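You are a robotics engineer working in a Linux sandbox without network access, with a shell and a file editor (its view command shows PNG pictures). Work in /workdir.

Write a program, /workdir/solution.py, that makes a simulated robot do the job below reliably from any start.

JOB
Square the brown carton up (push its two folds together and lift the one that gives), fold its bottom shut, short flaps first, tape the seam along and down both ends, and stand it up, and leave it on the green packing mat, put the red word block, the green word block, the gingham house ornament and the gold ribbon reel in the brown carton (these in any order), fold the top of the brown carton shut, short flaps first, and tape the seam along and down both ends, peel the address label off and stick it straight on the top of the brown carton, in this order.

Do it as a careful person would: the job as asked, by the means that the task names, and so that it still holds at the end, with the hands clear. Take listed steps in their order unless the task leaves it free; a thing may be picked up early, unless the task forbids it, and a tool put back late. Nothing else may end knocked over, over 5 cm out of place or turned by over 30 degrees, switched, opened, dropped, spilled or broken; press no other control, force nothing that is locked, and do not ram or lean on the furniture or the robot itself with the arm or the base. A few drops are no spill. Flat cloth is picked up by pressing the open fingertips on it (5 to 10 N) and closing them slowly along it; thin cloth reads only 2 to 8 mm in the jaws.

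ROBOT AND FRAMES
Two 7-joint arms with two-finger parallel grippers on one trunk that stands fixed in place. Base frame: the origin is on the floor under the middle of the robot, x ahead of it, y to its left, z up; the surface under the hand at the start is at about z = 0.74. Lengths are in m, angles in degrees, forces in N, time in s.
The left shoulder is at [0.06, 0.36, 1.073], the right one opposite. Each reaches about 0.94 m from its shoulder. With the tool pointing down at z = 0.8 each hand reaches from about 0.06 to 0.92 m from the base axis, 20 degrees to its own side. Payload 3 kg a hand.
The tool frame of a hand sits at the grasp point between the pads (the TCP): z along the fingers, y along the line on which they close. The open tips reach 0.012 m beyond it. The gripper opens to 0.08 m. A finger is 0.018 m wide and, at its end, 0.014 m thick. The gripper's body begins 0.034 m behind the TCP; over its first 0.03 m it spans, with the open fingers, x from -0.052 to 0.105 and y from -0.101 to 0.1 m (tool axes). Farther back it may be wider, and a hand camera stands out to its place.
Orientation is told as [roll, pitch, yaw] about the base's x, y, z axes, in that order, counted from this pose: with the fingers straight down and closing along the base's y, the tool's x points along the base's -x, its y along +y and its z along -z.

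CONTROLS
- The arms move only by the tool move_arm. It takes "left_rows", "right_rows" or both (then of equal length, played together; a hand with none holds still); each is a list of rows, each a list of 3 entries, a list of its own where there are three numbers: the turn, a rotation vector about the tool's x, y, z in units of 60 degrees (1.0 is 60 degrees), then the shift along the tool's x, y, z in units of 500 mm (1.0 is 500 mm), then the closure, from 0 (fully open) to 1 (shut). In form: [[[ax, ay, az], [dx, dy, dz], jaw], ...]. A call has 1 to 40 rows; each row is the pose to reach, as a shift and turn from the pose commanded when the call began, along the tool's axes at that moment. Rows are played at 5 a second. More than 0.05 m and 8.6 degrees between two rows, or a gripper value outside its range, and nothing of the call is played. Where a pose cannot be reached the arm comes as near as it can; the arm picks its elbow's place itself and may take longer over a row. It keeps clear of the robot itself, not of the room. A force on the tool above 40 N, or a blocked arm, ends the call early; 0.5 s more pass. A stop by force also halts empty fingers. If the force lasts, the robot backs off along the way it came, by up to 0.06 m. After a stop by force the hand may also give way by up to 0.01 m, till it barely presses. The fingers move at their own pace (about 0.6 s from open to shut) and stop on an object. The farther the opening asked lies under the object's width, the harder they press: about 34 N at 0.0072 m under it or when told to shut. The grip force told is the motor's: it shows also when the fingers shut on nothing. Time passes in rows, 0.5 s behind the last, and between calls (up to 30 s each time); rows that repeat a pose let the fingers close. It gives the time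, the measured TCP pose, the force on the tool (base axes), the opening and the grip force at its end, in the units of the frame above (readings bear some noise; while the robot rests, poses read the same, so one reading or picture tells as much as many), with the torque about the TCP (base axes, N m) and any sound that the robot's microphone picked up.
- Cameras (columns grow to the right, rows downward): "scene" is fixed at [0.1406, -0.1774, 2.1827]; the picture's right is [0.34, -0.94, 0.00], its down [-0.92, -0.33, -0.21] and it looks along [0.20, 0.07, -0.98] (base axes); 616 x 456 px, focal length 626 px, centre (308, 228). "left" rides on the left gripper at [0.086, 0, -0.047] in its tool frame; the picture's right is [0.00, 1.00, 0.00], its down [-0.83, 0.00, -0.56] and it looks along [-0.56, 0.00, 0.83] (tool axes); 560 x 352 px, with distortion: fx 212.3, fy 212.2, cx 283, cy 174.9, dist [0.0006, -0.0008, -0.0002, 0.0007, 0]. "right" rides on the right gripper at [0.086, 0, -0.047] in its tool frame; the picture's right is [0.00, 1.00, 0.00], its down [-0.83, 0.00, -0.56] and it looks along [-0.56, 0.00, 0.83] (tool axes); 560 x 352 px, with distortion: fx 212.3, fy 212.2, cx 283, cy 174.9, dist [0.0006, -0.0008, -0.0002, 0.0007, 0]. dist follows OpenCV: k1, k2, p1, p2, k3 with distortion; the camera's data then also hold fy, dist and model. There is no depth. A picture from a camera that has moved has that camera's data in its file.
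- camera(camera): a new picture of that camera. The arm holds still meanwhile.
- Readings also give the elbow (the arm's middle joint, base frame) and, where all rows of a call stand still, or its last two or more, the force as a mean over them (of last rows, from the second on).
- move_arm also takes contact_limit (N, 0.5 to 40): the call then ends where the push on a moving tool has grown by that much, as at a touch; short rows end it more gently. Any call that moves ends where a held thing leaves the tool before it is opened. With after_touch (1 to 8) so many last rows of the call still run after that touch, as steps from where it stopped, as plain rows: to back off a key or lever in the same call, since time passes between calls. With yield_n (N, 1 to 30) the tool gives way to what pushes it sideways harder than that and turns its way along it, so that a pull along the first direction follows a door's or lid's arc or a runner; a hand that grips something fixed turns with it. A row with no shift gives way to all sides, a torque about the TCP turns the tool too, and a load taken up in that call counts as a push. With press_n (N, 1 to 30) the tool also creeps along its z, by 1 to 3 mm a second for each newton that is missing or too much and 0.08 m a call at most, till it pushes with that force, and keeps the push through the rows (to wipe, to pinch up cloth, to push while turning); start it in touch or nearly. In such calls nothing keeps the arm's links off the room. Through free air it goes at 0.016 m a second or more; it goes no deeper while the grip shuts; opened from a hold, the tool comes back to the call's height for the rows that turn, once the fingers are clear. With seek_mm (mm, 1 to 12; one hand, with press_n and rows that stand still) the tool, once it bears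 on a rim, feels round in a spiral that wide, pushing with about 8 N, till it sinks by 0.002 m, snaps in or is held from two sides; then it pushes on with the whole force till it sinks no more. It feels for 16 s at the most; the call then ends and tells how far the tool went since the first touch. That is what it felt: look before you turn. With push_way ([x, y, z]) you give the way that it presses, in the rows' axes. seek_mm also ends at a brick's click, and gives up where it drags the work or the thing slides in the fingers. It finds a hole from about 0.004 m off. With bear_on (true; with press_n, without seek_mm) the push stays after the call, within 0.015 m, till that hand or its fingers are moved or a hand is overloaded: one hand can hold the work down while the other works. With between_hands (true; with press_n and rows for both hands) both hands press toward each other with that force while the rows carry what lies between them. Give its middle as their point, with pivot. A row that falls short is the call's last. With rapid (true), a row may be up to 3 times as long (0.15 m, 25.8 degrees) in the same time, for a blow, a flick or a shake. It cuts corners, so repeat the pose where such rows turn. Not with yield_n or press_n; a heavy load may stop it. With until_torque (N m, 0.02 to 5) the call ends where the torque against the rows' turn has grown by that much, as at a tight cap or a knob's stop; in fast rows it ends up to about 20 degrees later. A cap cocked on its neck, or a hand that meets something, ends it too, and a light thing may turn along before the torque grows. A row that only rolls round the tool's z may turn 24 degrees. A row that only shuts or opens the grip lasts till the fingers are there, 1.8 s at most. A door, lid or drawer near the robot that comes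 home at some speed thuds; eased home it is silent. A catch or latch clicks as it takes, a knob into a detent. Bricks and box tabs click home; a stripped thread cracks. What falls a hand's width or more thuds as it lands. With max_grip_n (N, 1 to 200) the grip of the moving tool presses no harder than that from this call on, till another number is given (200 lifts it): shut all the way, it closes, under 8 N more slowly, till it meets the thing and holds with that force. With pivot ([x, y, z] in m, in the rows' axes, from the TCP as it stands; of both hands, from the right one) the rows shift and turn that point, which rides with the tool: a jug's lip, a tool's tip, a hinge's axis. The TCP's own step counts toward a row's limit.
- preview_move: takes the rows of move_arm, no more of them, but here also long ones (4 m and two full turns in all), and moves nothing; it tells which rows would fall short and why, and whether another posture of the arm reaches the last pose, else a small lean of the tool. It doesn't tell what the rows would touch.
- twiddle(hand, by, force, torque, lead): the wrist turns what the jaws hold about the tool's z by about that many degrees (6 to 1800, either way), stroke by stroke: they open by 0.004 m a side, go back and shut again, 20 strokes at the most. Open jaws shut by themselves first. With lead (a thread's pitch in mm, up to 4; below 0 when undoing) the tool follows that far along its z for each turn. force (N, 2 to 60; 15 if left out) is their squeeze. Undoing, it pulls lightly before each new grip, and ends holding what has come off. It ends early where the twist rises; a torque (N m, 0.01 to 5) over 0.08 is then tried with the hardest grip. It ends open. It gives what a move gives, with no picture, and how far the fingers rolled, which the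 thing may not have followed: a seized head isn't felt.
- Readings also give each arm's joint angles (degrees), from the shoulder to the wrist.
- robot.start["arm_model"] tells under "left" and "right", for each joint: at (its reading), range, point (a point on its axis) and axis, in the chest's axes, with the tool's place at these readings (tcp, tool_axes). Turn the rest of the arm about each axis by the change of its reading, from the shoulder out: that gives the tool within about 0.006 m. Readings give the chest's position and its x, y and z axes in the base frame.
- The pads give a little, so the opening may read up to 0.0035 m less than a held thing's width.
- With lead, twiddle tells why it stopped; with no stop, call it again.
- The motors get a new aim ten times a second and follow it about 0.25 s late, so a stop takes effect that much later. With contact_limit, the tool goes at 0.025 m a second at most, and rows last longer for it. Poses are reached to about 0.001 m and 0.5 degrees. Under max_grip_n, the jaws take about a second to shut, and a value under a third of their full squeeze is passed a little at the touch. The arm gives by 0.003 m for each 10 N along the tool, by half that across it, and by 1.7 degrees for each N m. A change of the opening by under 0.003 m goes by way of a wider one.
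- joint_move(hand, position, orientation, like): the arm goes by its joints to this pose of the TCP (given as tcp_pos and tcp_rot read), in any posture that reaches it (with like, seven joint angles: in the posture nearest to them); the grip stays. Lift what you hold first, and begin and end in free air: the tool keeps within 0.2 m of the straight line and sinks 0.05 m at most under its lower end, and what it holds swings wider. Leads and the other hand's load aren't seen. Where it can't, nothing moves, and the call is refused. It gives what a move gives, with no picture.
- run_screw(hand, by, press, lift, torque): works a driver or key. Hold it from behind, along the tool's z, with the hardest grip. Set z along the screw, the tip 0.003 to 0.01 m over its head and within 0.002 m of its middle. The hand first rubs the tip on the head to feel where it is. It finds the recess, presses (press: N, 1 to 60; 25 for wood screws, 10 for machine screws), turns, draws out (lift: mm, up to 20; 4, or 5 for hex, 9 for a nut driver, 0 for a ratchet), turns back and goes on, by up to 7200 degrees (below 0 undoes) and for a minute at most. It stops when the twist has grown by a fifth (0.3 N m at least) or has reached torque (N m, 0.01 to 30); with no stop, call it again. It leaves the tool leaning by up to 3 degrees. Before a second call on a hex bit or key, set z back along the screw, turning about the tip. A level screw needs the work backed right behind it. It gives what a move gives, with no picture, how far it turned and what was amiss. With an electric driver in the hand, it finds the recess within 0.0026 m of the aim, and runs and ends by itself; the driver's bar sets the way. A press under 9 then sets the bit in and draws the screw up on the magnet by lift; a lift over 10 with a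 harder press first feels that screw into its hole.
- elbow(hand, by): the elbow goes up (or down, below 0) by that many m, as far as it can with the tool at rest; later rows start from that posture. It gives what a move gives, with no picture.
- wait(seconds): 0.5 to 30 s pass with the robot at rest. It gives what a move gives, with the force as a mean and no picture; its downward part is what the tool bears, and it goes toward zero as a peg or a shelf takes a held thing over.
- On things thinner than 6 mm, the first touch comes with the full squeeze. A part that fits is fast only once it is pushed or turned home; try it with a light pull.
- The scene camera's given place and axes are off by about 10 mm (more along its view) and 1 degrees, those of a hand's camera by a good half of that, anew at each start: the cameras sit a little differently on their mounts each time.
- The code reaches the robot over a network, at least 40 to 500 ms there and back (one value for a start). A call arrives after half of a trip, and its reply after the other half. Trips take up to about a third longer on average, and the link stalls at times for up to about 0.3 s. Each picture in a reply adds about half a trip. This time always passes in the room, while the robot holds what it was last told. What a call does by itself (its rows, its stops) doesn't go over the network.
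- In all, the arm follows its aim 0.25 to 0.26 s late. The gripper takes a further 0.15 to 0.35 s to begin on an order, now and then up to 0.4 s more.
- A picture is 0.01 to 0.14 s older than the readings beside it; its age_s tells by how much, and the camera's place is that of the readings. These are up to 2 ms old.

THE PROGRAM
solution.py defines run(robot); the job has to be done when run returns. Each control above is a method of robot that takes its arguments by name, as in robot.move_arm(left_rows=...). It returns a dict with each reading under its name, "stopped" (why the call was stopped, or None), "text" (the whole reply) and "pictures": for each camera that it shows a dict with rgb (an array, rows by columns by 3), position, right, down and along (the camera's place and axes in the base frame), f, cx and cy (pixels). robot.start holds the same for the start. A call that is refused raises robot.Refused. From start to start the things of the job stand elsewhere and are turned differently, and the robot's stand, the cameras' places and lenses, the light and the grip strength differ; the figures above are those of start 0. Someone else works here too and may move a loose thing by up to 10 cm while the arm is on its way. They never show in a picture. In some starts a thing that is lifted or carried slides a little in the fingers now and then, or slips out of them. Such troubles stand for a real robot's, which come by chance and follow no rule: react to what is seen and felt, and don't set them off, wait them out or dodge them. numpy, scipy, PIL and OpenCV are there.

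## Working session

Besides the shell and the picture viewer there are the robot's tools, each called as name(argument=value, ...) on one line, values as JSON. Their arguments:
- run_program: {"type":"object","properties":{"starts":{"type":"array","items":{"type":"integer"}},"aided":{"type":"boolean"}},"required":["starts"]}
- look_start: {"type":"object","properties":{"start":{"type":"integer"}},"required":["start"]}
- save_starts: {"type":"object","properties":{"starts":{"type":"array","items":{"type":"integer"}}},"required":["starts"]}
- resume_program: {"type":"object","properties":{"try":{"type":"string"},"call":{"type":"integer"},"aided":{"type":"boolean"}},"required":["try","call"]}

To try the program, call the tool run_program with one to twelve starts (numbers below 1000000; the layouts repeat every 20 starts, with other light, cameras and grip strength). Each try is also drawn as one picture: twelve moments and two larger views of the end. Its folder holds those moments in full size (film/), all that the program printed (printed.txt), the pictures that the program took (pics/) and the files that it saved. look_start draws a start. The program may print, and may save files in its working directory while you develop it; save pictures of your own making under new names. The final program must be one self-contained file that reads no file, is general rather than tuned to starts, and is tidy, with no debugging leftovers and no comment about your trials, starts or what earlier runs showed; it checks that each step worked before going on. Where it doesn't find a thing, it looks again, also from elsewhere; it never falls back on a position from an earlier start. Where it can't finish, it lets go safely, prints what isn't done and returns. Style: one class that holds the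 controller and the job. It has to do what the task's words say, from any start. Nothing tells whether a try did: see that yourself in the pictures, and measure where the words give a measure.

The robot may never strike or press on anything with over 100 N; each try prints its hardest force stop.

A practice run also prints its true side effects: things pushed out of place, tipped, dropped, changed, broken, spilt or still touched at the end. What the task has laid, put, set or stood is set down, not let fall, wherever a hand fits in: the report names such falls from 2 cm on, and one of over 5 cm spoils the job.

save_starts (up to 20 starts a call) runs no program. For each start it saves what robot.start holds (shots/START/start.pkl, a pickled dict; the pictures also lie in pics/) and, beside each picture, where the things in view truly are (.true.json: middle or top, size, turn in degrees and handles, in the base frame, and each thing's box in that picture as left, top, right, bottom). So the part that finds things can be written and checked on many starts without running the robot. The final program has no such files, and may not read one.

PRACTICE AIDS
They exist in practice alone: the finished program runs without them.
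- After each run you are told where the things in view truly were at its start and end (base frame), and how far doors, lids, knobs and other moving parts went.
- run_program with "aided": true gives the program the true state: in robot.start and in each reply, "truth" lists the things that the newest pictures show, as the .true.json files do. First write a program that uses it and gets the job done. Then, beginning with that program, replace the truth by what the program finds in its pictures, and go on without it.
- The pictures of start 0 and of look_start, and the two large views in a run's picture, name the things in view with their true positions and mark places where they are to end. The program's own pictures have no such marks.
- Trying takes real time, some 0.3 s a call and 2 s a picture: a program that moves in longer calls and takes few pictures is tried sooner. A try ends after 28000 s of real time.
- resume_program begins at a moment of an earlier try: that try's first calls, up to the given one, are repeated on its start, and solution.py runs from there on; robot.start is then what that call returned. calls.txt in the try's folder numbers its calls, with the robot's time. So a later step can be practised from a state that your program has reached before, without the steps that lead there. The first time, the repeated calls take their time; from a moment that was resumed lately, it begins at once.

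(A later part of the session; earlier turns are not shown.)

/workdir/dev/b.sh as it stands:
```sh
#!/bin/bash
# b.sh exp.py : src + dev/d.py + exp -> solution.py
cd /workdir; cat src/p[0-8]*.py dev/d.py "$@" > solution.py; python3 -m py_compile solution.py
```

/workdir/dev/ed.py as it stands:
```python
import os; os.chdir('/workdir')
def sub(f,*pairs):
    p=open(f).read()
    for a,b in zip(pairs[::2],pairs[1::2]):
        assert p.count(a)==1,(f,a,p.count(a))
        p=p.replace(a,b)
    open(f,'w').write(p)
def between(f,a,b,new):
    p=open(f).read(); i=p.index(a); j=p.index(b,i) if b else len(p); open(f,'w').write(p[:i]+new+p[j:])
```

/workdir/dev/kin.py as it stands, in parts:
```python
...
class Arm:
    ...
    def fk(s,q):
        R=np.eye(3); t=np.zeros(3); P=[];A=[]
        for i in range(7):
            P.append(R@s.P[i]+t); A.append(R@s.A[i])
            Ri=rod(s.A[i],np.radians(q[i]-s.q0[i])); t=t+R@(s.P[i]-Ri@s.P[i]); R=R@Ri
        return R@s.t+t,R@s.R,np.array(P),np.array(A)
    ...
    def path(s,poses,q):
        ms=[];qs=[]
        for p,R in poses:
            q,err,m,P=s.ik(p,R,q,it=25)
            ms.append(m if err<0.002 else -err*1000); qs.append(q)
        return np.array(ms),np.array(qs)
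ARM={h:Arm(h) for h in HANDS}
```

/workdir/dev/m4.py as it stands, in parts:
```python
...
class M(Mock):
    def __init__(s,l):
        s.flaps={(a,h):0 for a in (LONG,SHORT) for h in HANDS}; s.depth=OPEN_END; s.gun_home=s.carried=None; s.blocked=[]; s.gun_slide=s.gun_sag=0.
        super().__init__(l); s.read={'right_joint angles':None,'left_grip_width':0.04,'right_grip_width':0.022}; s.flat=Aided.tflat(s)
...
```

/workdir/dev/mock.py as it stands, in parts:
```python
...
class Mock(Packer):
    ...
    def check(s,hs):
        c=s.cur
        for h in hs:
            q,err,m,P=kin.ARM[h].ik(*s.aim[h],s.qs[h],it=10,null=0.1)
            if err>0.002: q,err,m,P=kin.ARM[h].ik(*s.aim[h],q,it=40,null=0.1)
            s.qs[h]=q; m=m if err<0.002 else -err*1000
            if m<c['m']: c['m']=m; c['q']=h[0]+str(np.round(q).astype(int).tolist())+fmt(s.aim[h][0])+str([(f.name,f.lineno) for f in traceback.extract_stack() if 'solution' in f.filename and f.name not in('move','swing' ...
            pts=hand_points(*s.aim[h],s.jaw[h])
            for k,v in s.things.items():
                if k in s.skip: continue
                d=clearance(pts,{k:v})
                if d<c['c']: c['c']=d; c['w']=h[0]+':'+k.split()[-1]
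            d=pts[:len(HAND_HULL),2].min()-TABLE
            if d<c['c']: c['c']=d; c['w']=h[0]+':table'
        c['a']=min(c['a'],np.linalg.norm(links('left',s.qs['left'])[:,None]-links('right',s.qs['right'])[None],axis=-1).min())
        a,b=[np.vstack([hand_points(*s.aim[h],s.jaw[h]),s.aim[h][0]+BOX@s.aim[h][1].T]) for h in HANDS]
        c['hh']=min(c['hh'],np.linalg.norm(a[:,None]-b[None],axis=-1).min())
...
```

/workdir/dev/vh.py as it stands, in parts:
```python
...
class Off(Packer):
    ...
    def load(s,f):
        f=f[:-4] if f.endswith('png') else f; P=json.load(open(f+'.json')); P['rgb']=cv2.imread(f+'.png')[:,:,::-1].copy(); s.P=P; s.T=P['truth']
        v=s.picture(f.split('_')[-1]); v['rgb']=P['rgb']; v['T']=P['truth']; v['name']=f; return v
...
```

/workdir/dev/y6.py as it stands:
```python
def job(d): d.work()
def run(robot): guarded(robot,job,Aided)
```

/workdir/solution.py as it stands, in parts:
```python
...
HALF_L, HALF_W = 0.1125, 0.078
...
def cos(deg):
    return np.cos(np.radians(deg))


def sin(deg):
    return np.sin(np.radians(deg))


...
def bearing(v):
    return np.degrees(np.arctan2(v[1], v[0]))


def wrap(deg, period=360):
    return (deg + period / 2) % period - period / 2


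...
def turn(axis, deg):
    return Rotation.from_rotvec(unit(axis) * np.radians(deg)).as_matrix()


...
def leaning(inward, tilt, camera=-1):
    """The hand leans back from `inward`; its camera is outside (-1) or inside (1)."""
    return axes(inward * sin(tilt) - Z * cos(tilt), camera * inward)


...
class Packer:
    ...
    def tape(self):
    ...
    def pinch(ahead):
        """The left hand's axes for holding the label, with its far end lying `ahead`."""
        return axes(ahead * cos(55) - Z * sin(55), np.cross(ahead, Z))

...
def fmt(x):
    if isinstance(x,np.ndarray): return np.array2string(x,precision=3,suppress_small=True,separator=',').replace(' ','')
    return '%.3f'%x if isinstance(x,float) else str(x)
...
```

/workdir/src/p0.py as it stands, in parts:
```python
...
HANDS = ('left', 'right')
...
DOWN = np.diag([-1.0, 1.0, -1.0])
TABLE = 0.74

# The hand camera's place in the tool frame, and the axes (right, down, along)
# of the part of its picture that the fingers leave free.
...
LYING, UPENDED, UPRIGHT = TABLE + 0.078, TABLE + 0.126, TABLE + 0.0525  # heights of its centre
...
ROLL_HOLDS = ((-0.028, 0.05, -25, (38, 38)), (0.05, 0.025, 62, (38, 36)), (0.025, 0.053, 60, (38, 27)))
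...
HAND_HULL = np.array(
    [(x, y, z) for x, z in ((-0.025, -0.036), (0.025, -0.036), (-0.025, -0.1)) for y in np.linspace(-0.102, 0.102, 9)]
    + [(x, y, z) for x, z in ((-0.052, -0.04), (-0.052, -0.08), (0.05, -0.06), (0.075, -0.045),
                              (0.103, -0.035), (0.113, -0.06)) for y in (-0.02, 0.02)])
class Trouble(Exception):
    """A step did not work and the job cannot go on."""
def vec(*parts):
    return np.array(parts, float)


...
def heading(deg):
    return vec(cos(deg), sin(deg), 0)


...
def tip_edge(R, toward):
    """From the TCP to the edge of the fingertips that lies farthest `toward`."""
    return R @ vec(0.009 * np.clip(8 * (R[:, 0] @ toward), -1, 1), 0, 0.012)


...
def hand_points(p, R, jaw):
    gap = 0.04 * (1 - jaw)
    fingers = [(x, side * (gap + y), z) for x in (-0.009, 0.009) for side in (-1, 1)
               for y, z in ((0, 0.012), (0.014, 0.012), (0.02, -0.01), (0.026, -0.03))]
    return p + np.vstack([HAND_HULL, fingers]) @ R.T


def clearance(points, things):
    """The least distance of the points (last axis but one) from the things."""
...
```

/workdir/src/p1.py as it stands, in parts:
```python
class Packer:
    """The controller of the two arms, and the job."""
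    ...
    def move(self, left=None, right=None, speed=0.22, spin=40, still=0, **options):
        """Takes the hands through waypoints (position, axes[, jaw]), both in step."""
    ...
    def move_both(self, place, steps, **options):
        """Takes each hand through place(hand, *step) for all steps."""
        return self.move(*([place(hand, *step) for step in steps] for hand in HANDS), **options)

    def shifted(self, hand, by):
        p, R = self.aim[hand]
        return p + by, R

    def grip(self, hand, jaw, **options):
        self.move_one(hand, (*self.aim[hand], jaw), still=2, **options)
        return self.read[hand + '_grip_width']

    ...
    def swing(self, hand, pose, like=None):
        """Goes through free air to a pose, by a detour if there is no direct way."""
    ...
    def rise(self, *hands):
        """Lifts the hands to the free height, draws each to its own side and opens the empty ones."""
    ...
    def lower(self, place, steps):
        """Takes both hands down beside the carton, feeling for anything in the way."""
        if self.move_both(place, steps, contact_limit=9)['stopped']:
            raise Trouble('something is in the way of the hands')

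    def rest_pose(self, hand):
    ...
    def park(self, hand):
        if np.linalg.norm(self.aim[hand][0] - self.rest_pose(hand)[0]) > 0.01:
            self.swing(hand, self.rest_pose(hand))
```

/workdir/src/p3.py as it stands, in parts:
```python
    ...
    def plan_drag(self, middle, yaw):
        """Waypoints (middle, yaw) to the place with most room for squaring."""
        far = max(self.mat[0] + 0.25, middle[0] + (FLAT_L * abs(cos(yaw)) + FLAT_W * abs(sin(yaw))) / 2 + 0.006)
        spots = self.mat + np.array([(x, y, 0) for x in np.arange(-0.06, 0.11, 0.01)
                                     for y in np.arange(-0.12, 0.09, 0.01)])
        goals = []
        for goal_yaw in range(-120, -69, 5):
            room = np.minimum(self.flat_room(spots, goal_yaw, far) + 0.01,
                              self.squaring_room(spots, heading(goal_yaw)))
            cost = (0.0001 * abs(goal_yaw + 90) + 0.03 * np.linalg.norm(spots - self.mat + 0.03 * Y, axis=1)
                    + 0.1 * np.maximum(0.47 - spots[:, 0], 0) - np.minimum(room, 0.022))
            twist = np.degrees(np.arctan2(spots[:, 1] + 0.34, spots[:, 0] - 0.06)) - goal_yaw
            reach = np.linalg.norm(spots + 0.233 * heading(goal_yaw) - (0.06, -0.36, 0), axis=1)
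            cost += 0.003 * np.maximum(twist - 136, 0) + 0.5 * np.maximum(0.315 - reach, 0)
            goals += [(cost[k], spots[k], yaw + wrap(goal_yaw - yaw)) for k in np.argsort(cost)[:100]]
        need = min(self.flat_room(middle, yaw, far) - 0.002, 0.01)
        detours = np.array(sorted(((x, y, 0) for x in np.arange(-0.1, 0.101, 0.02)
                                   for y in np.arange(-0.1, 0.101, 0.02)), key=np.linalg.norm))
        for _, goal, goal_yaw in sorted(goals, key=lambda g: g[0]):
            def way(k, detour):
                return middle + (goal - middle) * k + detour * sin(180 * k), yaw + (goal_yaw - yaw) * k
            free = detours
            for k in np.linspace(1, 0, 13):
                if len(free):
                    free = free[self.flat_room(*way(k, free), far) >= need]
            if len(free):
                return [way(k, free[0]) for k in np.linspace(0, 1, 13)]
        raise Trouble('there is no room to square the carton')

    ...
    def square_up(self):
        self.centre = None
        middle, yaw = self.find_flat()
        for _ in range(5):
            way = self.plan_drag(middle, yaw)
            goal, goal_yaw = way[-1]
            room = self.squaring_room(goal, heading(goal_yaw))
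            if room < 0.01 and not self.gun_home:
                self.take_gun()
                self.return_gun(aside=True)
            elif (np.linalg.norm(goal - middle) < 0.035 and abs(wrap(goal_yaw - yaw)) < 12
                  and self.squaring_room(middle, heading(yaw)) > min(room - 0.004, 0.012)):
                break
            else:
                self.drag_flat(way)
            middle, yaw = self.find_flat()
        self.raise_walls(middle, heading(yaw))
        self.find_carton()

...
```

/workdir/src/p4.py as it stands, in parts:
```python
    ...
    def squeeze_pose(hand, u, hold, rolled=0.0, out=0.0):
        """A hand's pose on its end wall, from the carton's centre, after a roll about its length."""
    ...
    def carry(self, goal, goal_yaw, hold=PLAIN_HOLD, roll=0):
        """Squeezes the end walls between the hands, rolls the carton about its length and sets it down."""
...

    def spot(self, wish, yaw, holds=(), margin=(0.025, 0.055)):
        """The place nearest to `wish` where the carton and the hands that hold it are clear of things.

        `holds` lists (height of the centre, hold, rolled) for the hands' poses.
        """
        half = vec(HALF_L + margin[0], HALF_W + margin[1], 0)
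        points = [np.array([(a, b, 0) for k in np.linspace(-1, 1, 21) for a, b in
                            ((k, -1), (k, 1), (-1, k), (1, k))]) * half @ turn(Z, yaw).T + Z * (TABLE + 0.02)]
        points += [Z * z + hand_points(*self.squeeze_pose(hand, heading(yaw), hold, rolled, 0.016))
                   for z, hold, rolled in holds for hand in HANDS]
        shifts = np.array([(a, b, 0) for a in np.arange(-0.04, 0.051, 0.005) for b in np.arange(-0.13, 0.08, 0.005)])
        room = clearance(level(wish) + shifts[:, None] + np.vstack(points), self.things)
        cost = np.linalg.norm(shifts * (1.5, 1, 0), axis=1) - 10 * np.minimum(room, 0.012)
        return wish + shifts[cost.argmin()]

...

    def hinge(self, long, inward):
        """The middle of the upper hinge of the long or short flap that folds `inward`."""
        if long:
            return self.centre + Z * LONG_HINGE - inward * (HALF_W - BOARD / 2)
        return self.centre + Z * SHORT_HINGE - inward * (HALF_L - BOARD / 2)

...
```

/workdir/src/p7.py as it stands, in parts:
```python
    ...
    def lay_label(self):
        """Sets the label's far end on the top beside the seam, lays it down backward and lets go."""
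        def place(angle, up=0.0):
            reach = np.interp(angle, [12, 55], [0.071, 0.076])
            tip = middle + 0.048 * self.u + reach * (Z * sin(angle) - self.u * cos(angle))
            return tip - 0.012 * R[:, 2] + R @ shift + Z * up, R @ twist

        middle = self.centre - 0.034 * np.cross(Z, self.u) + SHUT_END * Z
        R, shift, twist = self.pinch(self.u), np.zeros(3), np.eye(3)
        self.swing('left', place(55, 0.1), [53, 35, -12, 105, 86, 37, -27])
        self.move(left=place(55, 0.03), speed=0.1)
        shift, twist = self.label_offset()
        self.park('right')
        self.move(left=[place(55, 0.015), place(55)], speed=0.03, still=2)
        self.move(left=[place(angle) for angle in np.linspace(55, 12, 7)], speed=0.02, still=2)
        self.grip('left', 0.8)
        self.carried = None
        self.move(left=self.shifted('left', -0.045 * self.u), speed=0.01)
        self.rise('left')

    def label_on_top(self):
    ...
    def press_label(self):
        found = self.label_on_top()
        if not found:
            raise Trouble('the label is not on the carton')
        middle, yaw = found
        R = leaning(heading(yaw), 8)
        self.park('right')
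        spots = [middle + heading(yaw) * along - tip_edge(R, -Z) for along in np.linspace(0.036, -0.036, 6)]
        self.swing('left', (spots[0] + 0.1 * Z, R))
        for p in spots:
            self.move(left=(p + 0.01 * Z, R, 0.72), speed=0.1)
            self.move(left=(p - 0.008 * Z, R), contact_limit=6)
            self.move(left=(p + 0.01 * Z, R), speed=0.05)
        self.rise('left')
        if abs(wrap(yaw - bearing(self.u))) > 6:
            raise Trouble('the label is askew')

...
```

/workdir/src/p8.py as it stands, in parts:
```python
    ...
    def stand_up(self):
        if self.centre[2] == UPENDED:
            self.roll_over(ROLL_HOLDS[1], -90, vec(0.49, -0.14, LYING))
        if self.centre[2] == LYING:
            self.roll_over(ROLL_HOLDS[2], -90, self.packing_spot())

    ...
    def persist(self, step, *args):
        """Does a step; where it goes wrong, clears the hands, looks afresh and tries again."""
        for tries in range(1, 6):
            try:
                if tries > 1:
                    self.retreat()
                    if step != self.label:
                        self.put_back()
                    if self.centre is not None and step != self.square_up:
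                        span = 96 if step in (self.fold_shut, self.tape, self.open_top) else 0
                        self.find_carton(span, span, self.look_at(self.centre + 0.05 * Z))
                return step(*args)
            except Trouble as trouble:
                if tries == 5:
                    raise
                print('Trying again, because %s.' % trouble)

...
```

```bash
cd /workdir && python3 - <<'E'
import pickle,glob,sys
sys.path.insert(0,'.'); sys.path.insert(0,'dev')
from solution import *
import kin
for run,c in (('078_start138',(0.49,-0.163)),('078_start213',(0.492,-0.14))):
    s=pickle.load(open(sorted(glob.glob('runs/%s/state_*tape.pkl'%run))[0],'rb'))
    print(run,{k:(v[0][:2].round(3),round(v[1])) for k,v in s['things'].items()})
    for z,out in ((0.06,.025),(0.03,0.02),(0.015,0.018),(0,0.016)):
        o=[]
        for h in HANDS:
            p,R,j=Packer.squeeze_pose(h,heading(-90),ROLL_HOLDS[2],0,out); P=hand_points(p+vec(*c,LYING+z),R,j)
            o+=[h,{k.split()[-1]:int(1000*clearance(P,{k:v})) for k,v in s['things'].items() if clearance(P,{k:v})<0.04}, 'table',int(1000*(P[:,2].min()-TABLE))]
        print(z,*o)
    p,R,j=Packer.squeeze_pose('left',heading(-90),ROLL_HOLDS[2],0,0.016); print(p+vec(*c,LYING),R.round(2))
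for q in ([10,43,16,97,48,82,-68],[8,40,15,100,48,83,-70]):
    t,R,P,A=kin.ARM['left'].fk(np.array(q,float)); print(t.round(3),[np.round(x,3) for x in P[3:]])
for q in ([-8,37,4,101,22,102,-86],[-7,37,6,100,23,101,-83]):
    t,R,P,A=kin.ARM['right'].fk(np.array(q,float)); print(t.round(3),[np.round(x,3) for x in P[3:]])
E
sed -n 356,362p runs/078_start138/calls.txt;  sed -n 360,368p runs/071_start138/calls.txt; sed -n 340,345p runs/078_start213/calls.txt; diff src_bak8/p4.py src/p4.py; diff src_bak8/p0.py src/p0.py;  diff src_bak8/p1.py src/p1.py
```

```text
078_start138 {'tape gun': (array([ 0.431, -0.506]), -10), 'label feeder': (array([0.546, 0.09 ]), 11), 'red word block': (array([0.36 , 0.047]), 44), 'green word block': (array([0.358, 0.19 ]), 53), 'gingham house ornament': (array([0.456, 0.058]), 95), 'gold ribbon reel': (array([0.455, 0.193]), 0)}
0.06 left {'feeder': 35} table 111 right {} table 116
0.03 left {'feeder': 9} table 81 right {} table 86
0.015 left {'feeder': 11} table 66 right {} table 71
0 left {'feeder': 10} table 51 right {} table 56
[ 0.51839064 -0.02001997  0.87295759] [[-0.53  0.5  -0.68]
 [ 0.79  0.   -0.62]
 [-0.31 -0.87 -0.39]]
078_start213 {'tape gun': (array([ 0.393, -0.517]), 7), 'label feeder': (array([0.584, 0.117]), 0), 'red word block': (array([0.326, 0.069]), -27), 'green word block': (array([0.519, 0.216]), -86), 'gingham house ornament': (array([0.494, 0.102]), -149), 'gold ribbon reel': (array([0.323, 0.192]), 0)}
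0.06 left {'feeder': 35} table 111 right {} table 116
0.03 left {'feeder': 8} table 81 right {} table 86
0.015 left {'feeder': 10} table 66 right {} table 71
0 left {'feeder': 12} table 51 right {} table 56
[0.52039064 0.00298003 0.87295759] [[-0.53  0.5  -0.68]
 [ 0.79  0.   -0.62]
 [-0.31 -0.87 -0.39]]
[ 0.517 -0.021  0.877] [array([0.325, 0.29 , 1.25 ]), array([0.601, 0.132, 1.019]), array([0.601, 0.132, 1.019]), array([0.586, 0.041, 0.916])]
[0.521 0.007 0.887] [array([0.319, 0.302, 1.264]), array([0.601, 0.16 , 1.031]), array([0.601, 0.16 , 1.031]), array([0.588, 0.07 , 0.927])]
[ 0.517 -0.307  0.881] [array([ 0.314, -0.39 ,  1.276]), array([ 0.632, -0.407,  1.046]), array([ 0.632, -0.407,  1.046]), array([ 0.595, -0.352,  0.924])]
[ 0.526 -0.28   0.886] [array([ 0.315, -0.383,  1.276]), array([ 0.638, -0.381,  1.053]), array([ 0.638, -0.381,  1.053]), array([ 0.603, -0.324,  0.931])]
356 733.1 s camera
357 737.7 s joint_move
358 740.1 s joint_move
359 741.8 s move_arm
360 746.9 s move_arm
361 748.2 s move_arm
362 749.6 s move_arm
360 719.2 s camera
361 723.6 s joint_move
362 725.8 s joint_move
363 727.5 s move_arm
364 732.4 s move_arm
365 734.4 s move_arm
366 736.0 s move_arm
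367 741.4 s move_arm
368 743.3 s move_arm
340 732.0 s camera
341 737.1 s joint_move
342 739.5 s joint_move
343 741.2 s move_arm
344 746.3 s move_arm
345 747.8 s move_arm
42a43
> ROLLER_IN_HAND = np.array([-0.1755, -0.0305, 0.0536])
12c12,16
<         self.mat = self.gun_home = self.gun_posture = self.gun_weight = self.carried = None
---
>         self.mat = self.carried = None
>         self.blocked = []  # the hand's axes at which it could not reach the thing that is to be lifted
>         # The tape gun: where it came from, its readings in free air, and how far it has slid and slewed.
>         self.gun_home = self.gun_weight = self.gun_width = None
>         self.gun_slide = self.gun_sag = 0.0
```

```bash
cd /workdir && cat > dev/pin.py <<'E'
import sys; sys.path.insert(0,'/workdir'); sys.path.insert(0,'/workdir/dev')
from solution import *
from scipy.spatial import cKDTree
import kin
def seg(a,b,n=8): return np.linspace(a,b,n)
def hand(jaw):
    P=[(x,y,z) for x in np.linspace(-.029,.029,5) for y in np.linspace(-.102,.102,19) for z in np.linspace(-.036,-.1,6) if abs(x)>.028 or abs(y)>.1 or z>-.037]
    prof=[(-.029,-.036),(-.052,-.04),(-.052,-.08),(-.029,-.1)]
    for pr in (prof,[(.029,-.06),(.05,-.06),(.075,-.045),(.103,-.035),(.113,-.06),(.06,-.1)]):
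        for a,b in zip(pr,pr[1:]): P+=[(x,y,z) for x,z in seg(a,b,5) for y in(-.02,0,.02)]
    P+=[(.046*cos(a),.046*sin(a),z) for a in range(0,360,30) for z in np.linspace(-.1,-.25,10)]
    g=.04*(1-jaw); F=[(x,s*(g+y),z) for x in(-.009,.009) for s in(-1,1) for y,z in((0,.012),(.014,.012),(.02,-.01),(.026,-.03))]
    return np.array(P),np.array(F)
u=-Y; w=X; mid=-0.034*w
def cart(P):
    d=np.stack([abs(P@u)-HALF_L,abs(P@w)-HALF_W,P[:,2]],1); return (np.linalg.norm(np.maximum(d,0),axis=1)+np.minimum(d.max(1),0)).min()
R=Packer.pinch(u); tip=mid+0.048*u+0.071*(Z*sin(12)-u*cos(12)); p=tip-0.012*R[:,2]
B,F=hand(0.8); L=p+np.vstack([B,F])@R.T; print('left-carton',cart(p+B@R.T)); T=cKDTree(L)
B,F=hand(1); out=[]
for along in(0.03,0.036):
  for az in range(-90,91,10):
    for t in range(25,70,5):
      for roll in range(-180,180,15):
        d=u*cos(az)+w*sin(az); Rr=leaning(-d,t)@turn(Z,roll); f=F@Rr.T; low=f[f[:,2].argmin()]
        q=mid+u*along-Rr[:,2]*0.012; q[2]=-low[2]
        P=q+B@Rr.T; c=cart(P)
        if c<0.008: continue
        out.append((min(c,T.query(np.vstack([P,q+f]))[0].min()),c,along,az,t,roll))
for o in sorted(out)[::-1][:25]: print(np.round(np.array(o[:3])*1000),o[3:])
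print([ (np.round(np.array(o[:3])*1000),o[3:]) for o in sorted(out)[::-1] if o[5]==0][:8])
E
time OMP_NUM_THREADS=1 python3 dev/pin.py
```

```text
left-carton 0.00870171290150562
[17. 17. 36.] (0, 40, 0)
[15. 15. 36.] (0, 45, 0)
[15. 15. 36.] (-10, 45, -15)
[15. 18. 36.] (-10, 40, -15)
[14. 15. 36.] (-80, 60, -30)
[14. 14. 36.] (0, 40, -15)
[14. 14. 36.] (-20, 40, -15)
[13. 13. 36.] (0, 50, 0)
[13. 13. 36.] (-40, 45, 15)
[13. 13. 36.] (10, 40, 0)
[13. 13. 36.] (-10, 40, 0)
[13. 13. 36.] (-30, 45, -30)
[12. 12. 36.] (-80, 65, -30)
[12. 12. 30.] (-80, 65, -30)
[12. 12. 36.] (-10, 40, -30)
[12. 12. 36.] (-80, 65, -45)
[12. 12. 36.] (-10, 40, 15)
[12. 13. 36.] (-80, 60, -60)
[12. 20. 36.] (0, 35, 0)
[12. 12. 30.] (0, 40, 0)
[11. 15. 30.] (-80, 60, -30)
[11. 11. 36.] (0, 45, -15)
[11. 11. 36.] (0, 55, 0)
[11. 14. 36.] (-80, 60, -45)
[11. 11. 36.] (-20, 45, -15)
[(array([17., 17., 36.]), (0, 40, 0)), (array([15., 15., 36.]), (0, 45, 0)), (array([13., 13., 36.]), (0, 50, 0)), (array([13., 13., 36.]), (10, 40, 0)), (array([13., 13., 36.]), (-10, 40, 0)), (array([12., 20., 36.]), (0, 35, 0)), (array([12., 12., 30.]), (0, 40, 0)), (array([11., 11., 36.]), (0, 55, 0))]
real	0m2.326s
user	0m2.237s
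sys	0m0.060s
```

```bash
cd /workdir && python3 - <<'E'
import sys; sys.path.insert(0,'dev')
from ed import *
sub('src/p0.py',"""    [(x, y, z) for x, z in ((-0.025, -0.036), (0.025, -0.036), (-0.025, -0.1)) for y in np.linspace(-0.102, 0.102, 9)]
""","""    list(itertools.product((-0.025, 0.025), np.linspace(-0.102, 0.102, 9), np.linspace(-0.036, -0.1, 4)))
""","""TABLE = 0.74
""","""TABLE = 0.74
BERTH = 0.012
""")
sub('src/p1.py',"""        self.blocked = []  # the hand's axes at which it could not reach the thing that is to be lifted
""","""        # What a step learns from its failures: the room to keep from things, and the grasps that were blocked.
        self.berth, self.blocked = BERTH, []
""","""        if self.move_both(place, steps, contact_limit=9)['stopped']:
""","""        if self.move_both(place, steps, contact_limit=9)['stopped']:
            self.berth += 0.015
""")
sub('src/p3.py',"np.minimum(room, 0.022))","np.minimum(room, self.berth + 0.01))","min(room - 0.004, 0.012)","min(room - 0.004, self.berth)","if room < 0.01 and not self.gun_home","if room < self.berth - 0.002 and not self.gun_home")
sub('src/p4.py',"10 * np.minimum(room, 0.012)","10 * np.minimum(room, self.berth)")
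sub('src/p8.py',"""        for tries in range(1, 6):
""","""        self.berth, self.blocked = BERTH, []
        for tries in range(1, 6):
""")
sub('src/p7.py','''"""Sets the label's far end on the top beside the seam, lays it down backward and lets go."""''',
'''"""Lays the label on the top beside the seam; the right hand pins it while the left one lets go."""''',
"""        self.grip('left', 0.8)
        self.carried = None
        self.move(left=self.shifted('left', -0.045 * self.u), speed=0.01)
        self.rise('left')
""","""
        R = leaning(-self.u, 40)
        p = middle + 0.042 * self.u - tip_edge(R, -Z)
        self.swing('right', (p + 0.1 * self.u + 0.14 * Z, R))
        self.move(right=[(p + 0.04 * self.u + 0.04 * Z, R, 0.85), (p + 0.01 * Z, R)], speed=0.08)
        self.move(right=(p - 0.008 * Z, R), contact_limit=5)
        self.grip('left', 0.8)
        self.carried = None
        self.move(left=self.shifted('left', -0.045 * self.u), speed=0.01)
        self.move(right=(p + 0.02 * Z, R), speed=0.03)
        self.rise(*HANDS)
""","""        if not found:
            raise Trouble('the label is not on the carton')
""","""        if not found:  # It may still cling to the finger.
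            self.park('right')
            self.grip('left', 1.0, max_grip_n=200)
            self.lay_label()
            raise Trouble('the label was not on the carton')
""")
sub('dev/m4.py',"s.blocked=[];","s.blocked=[]; s.berth=BERTH;")
E
dev/b.sh dev/y6.py && cd dev && time OMP_NUM_THREADS=1 python3 m4.py 2>&1 | grep -v "is done" | cut -c1-250
```

```text
square_0 joint 7:3 14:4 15:4 r[-52, 39, 54, 152, 60, -30, -76][0.462,-0.402,0.769][('square_up', 806), ('take_gun', 1042)] | clr 18:-13r:gun 7:-12r:gun 9:-12r:gun | arm 10:137 | hand 3:20
look     joint 14:18 15:18 7:21 r[-7, -41, 2, 156, 31, 73, -30][0.375,-0.302,1.084][('look_at', 674), ('joint_move', 368)] | clr 0:206l:feeder 1:206l:feeder 2:206l:feeder | arm 16:263 | hand 0:108
turn_bo0 joint 14:5 15:5 7:6 r[2, -12, 8, 169, 20, 22, -88][0.389,-0.309,0.874][('carry', 883), ('lower', 410)] | clr 8:11r:gun 1:12l:feeder 0:13l:feeder | arm 1:246 | hand 11:148
fold_sh0 joint 16:8 10:9 11:9 r[-5, -15, 34, 166, 41, 15, -45][0.415,-0.22,0.908][('turn_to', 992), ('carry', 892)] | clr 3:77l:feeder 16:77l:feeder 19:77l:feeder | arm 2:134 | hand 16:23
tape0    joint 9:9 7:9 18:10 r[3, -9, 0, 165, 1, 7, -2][0.466,-0.345,0.908][('tape', 1164), ('return_gun', 1064)] | clr 0:32r:table 1:32r:table 2:32r:table | arm 4:141 | hand 0:75
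stand_u0 joint 17:0 5:1 14:1 r[17, 7, -6, 156, 126, 28, -209][0.44,-0.278,0.822][('roll_over', 920), ('carry', 891)] | clr 1:1l:feeder 9:4l:block 2:11l:feeder | arm 0:234 | hand 0:148
open_to1 joint 16:23 17:25 11:26 r[-15, -2, 8, 151, 25, 36, -28][0.476,-0.39,0.896][('spread', 952), ('lower', 410)] | clr 14:19l:feeder 0:22r:gun 1:22r:gun | arm 3:184 | hand 11:31
packred  joint 17:8 2:12 11:15 l[37, -23, 5, 166, -38, 14, -120][0.351,0.079,0.978][('pack', 1290), ('lift', 1243)] | clr 11:12l:block 5:15l:ornament 19:15l:feeder | arm 11:340 | hand 11:111
packgre  joint 5:2 7:6 6:9 l[-1, -25, 5, 172, 37, 45, 46][0.329,0.295,0.901][('pack', 1290), ('lift', 1233)] | clr 19:18l:ornament 13:20l:feeder 12:22l:reel | arm 18:205 | hand 11:120
packgin  joint 12:8 18:22 15:25 l[100, 49, -91, 130, 72, 59, 111][0.588,0.204,0.978][('pack', 1290), ('lift', 1243)] | clr 13:7l:feeder 7:8l:feeder 10:8l:reel | arm 18:237 | hand 11:102
packgol  joint 14:4 13:7 5:10 l[11, -9, 9, 170, -11, 25, -39][0.346,0.261,0.847][('pack', 1290), ('lift', 1243)] | clr 11:8l:feeder 4:11l:feeder 10:16l:feeder | arm 18:247 | hand 12:105
fold_sh1 joint 16:6 9:6 5:7 r[-3, -33, 19, 168, 30, 32, -44][0.408,-0.276,0.978][('carry', 897), ('rise', 397)] | clr 16:12l:feeder 3:25l:feeder 19:25l:feeder | arm 12:134 | hand 1:23
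tape1    joint 7:3 9:9 18:10 r[-52, 39, 54, 152, 60, -30, -76][0.462,-0.402,0.769][('tape', 1161), ('take_gun', 1042)] | clr 0:32r:table 1:32r:table 2:32r:table | arm 18:162 | hand 0:75
put_on_1 joint 16:5 9:6 18:6 r[10, -32, 2, 169, 14, 30, -35][0.408,-0.286,0.978][('carry', 882), ('joint_move', 368)] | clr 16:12l:feeder 9:22r:gun 13:25l:feeder | arm 16:255 | hand 0:163
label1   joint 10:-6 4:3 0:4 l[-25, 8, 43, 129, -52, 17, -209][0.637,0.147,1.022][('label', 1402), ('peel_label', 1326)] | clr 9:19r:gun 7:43r:gun 14:55r:gun | arm 9:199 | hand 0:18
press_l1 joint 7:28 8:28 9:28 l[4, -28, 0, 146, 0, 63, 4][0.45,0.335,1.08][('park', 419), ('joint_move', 368)] | clr 18:72l:feeder 9:91l:gun 13:101l:feeder | arm 7:282 | hand 0:108
real	1m36.258s
user	2m51.413s
sys	0m7.457s
```

```bash
cd /workdir && python3 - <<'E'
import sys; sys.path.insert(0,'dev')
from ed import *
s=open('src/p4.py').read()
a=s.index("    def spot(self"); b=s.index("    def hinge(self")
s=s[:a]+'''    def carton_room(self, centres, yaw, holds, margin=(0.025, 0.055)):
        """How near the carton, with this margin, and the hands that hold it come to things.

        `holds` lists (height of the centre, hold, rolled) for the hands' poses.
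        """
        half = vec(HALF_L + margin[0], HALF_W + margin[1], 0)
        points = [np.array([(a, b, 0) for k in np.linspace(-1, 1, 21) for a, b in
                            ((k, -1), (k, 1), (-1, k), (1, k))]) * half @ turn(Z, yaw).T + Z * (TABLE + 0.02)]
        points += [Z * (z + up) + hand_points(*self.squeeze_pose(hand, heading(yaw), hold, rolled, out))
                   for z, hold, rolled in holds for hand in HANDS for up, out in ((0, 0.016), (0.025, 0.02))]
        return clearance(centres[..., None, :] * (1, 1, 0) + np.vstack(points), self.things)

    def spot(self, wish, yaw, *needs):
        """The place nearest to `wish` where the carton and the hands that hold it are clear of things."""
        shifts = np.array([(a, b, 0) for a in np.arange(-0.04, 0.051, 0.005) for b in np.arange(-0.13, 0.08, 0.005)])
        room = self.carton_room(wish + shifts, yaw, *needs)
        cost = np.linalg.norm(shifts * (1.5, 1, 0), axis=1) - 10 * np.minimum(room, self.berth)
        return wish + shifts[cost.argmin()]

    def rolling_spot(self, z, hold):
        return self.spot(vec(0.49, -0.14, z), -90, [(z, hold, 0)])

    def roll_over(self, hold, roll, goal):
        """Rolls the carton a quarter turn, and sets it down near `goal`."""
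        z = self.centre[2]
        start = self.rolling_spot(z, hold)
        here, there = (min(self.carton_room(centre, yaw, [(z, hold, 0)]), self.berth)
                       for centre, yaw in ((self.centre, bearing(self.u)), (start, -90)))
        if np.linalg.norm(start - self.centre) > 0.012 or abs(wrap(bearing(self.u) + 90)) > 6 or here < there - 0.005:
            self.carry(start, -90, (0, 0.045 if z == LYING else 0.033, 0, (10, 6)))
        self.carry(self.spot(goal, -90, [(goal[2], hold, roll)]), -90, hold, roll)

'''+s[b:]
open('src/p4.py','w').write(s)
sub('src/p8.py',"self.roll_over(ROLL_HOLDS[1], -90, vec(0.49, -0.14, LYING))","self.roll_over(ROLL_HOLDS[1], -90, self.rolling_spot(LYING, ROLL_HOLDS[2]))")
sub('dev/mock.py',"c['w']=h[0]+':'+k.split()[-1]","c['w']=h[0]+':'+k.split()[-1]+(str([f.lineno for f in traceback.extract_stack() if 'solution' in f.filename][-5:-1])+fmt(s.aim[h][0]) if -0.01<d<0.007 else '')")
E
dev/b.sh dev/y6.py && cd dev && time OMP_NUM_THREADS=1 python3 m4.py 2>&1 | egrep "turn_bo|stand_u|fold_sh|put_on" | cut -c1-330; grep -n "" ../solution.py | sed -n 878,895p | cut -c1-110
```

```text
turn_bo0 joint 14:5 15:5 7:6 r[2, -12, 8, 169, 20, 22, -88][0.389,-0.309,0.874][('carry', 883), ('lower', 410)] | clr 8:11r:gun 1:12l:feeder 0:13l:feeder | arm 1:246 | hand 11:148
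fold_sh0 joint 16:8 10:9 11:9 r[-5, -15, 34, 166, 41, 15, -45][0.415,-0.22,0.908][('turn_to', 1002), ('carry', 892)] | clr 3:77l:feeder 16:77l:feeder 19:77l:feeder | arm 2:134 | hand 16:23
stand_u0 joint 17:0 5:1 14:1 r[17, 7, -6, 156, 126, 28, -209][0.44,-0.278,0.822][('roll_over', 930), ('carry', 891)] | clr 9:4l:block[1425, 930, 891, 349][0.486,0.039,0.82] 6:12l:feeder 18:12l:feeder | arm 0:234 | hand 0:148
fold_sh1 joint 16:6 9:6 5:7 r[-3, -33, 19, 168, 30, 32, -44][0.408,-0.276,0.978][('carry', 897), ('rise', 397)] | clr 16:12l:feeder 3:25l:feeder 19:25l:feeder | arm 12:134 | hand 1:23
put_on_1 joint 16:5 9:6 18:6 r[10, -32, 2, 169, 14, 30, -35][0.408,-0.286,0.978][('carry', 882), ('joint_move', 368)] | clr 16:12l:feeder 9:22r:gun 13:25l:feeder | arm 16:255 | hand 0:163
878:            if upright:
879:                R = turn(u, hold[2] + roll * k) @ R
880:            return level(start + (goal - start) * k, z) + p, R, jaw
881:
882:        self.hover(place, (0, start[2] + 0.11, 0.025, roll > 0), ROLL_POSTURES.get(roll))
883:        self.lower(place, [(0, start[2] + 0.06, 0.025), (0, start[2], 0.016)])
884:        self.move_both(place, [(0, start[2], -0.003)], speed=0.03, still=3)
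885:        if min(self.force(hand) @ self.u * SIDE[hand] for hand in HANDS) < 1.5:
886:            raise Trouble('the carton is not between the hands')
887:        high = TABLE + 0.16 if roll else start[2] + 0.012
888:        self.move_both(place, [(0, high, -0.003)], speed=0.1)
889:        self.move_both(place, [(k, high, -0.003) for k in np.linspace(0, 1, 13)[1:]], speed=0.1, spin=25)
890:        self.move_both(place, [(1, goal[2] + 0.008, -0.003)], speed=0.08)
891:        self.move_both(place, [(1, goal[2] - 0.001, -0.003)], speed=0.02, still=2)
892:        self.move_both(place, [(1, goal[2], 0.016)], speed=0.04)
893:        self.move_both(place, [(1, goal[2] + 0.06, 0.025), (1, goal[2] + 0.12, 0.025, True)], speed=0.15)
894:        self.centre, self.u = goal, heading(goal_yaw)
895:        if roll < 0:
real	1m34.750s
user	2m48.547s
sys	0m7.633s
```

```bash
cd /workdir && python3 - <<'E'
import sys; sys.path.insert(0,'dev')
from ed import *
sub('src/p4.py',"""                   for z, hold, rolled in holds for hand in HANDS for up, out in ((0, 0.016), (0.025, 0.02))]""",
"""                   for z, hold, rolled in holds for hand in HANDS for up, out in ((0, 0), (0, 0.016), (0.025, 0.02))]""")
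E
dev/b.sh dev/y6.py
```

```text
(no output)
```

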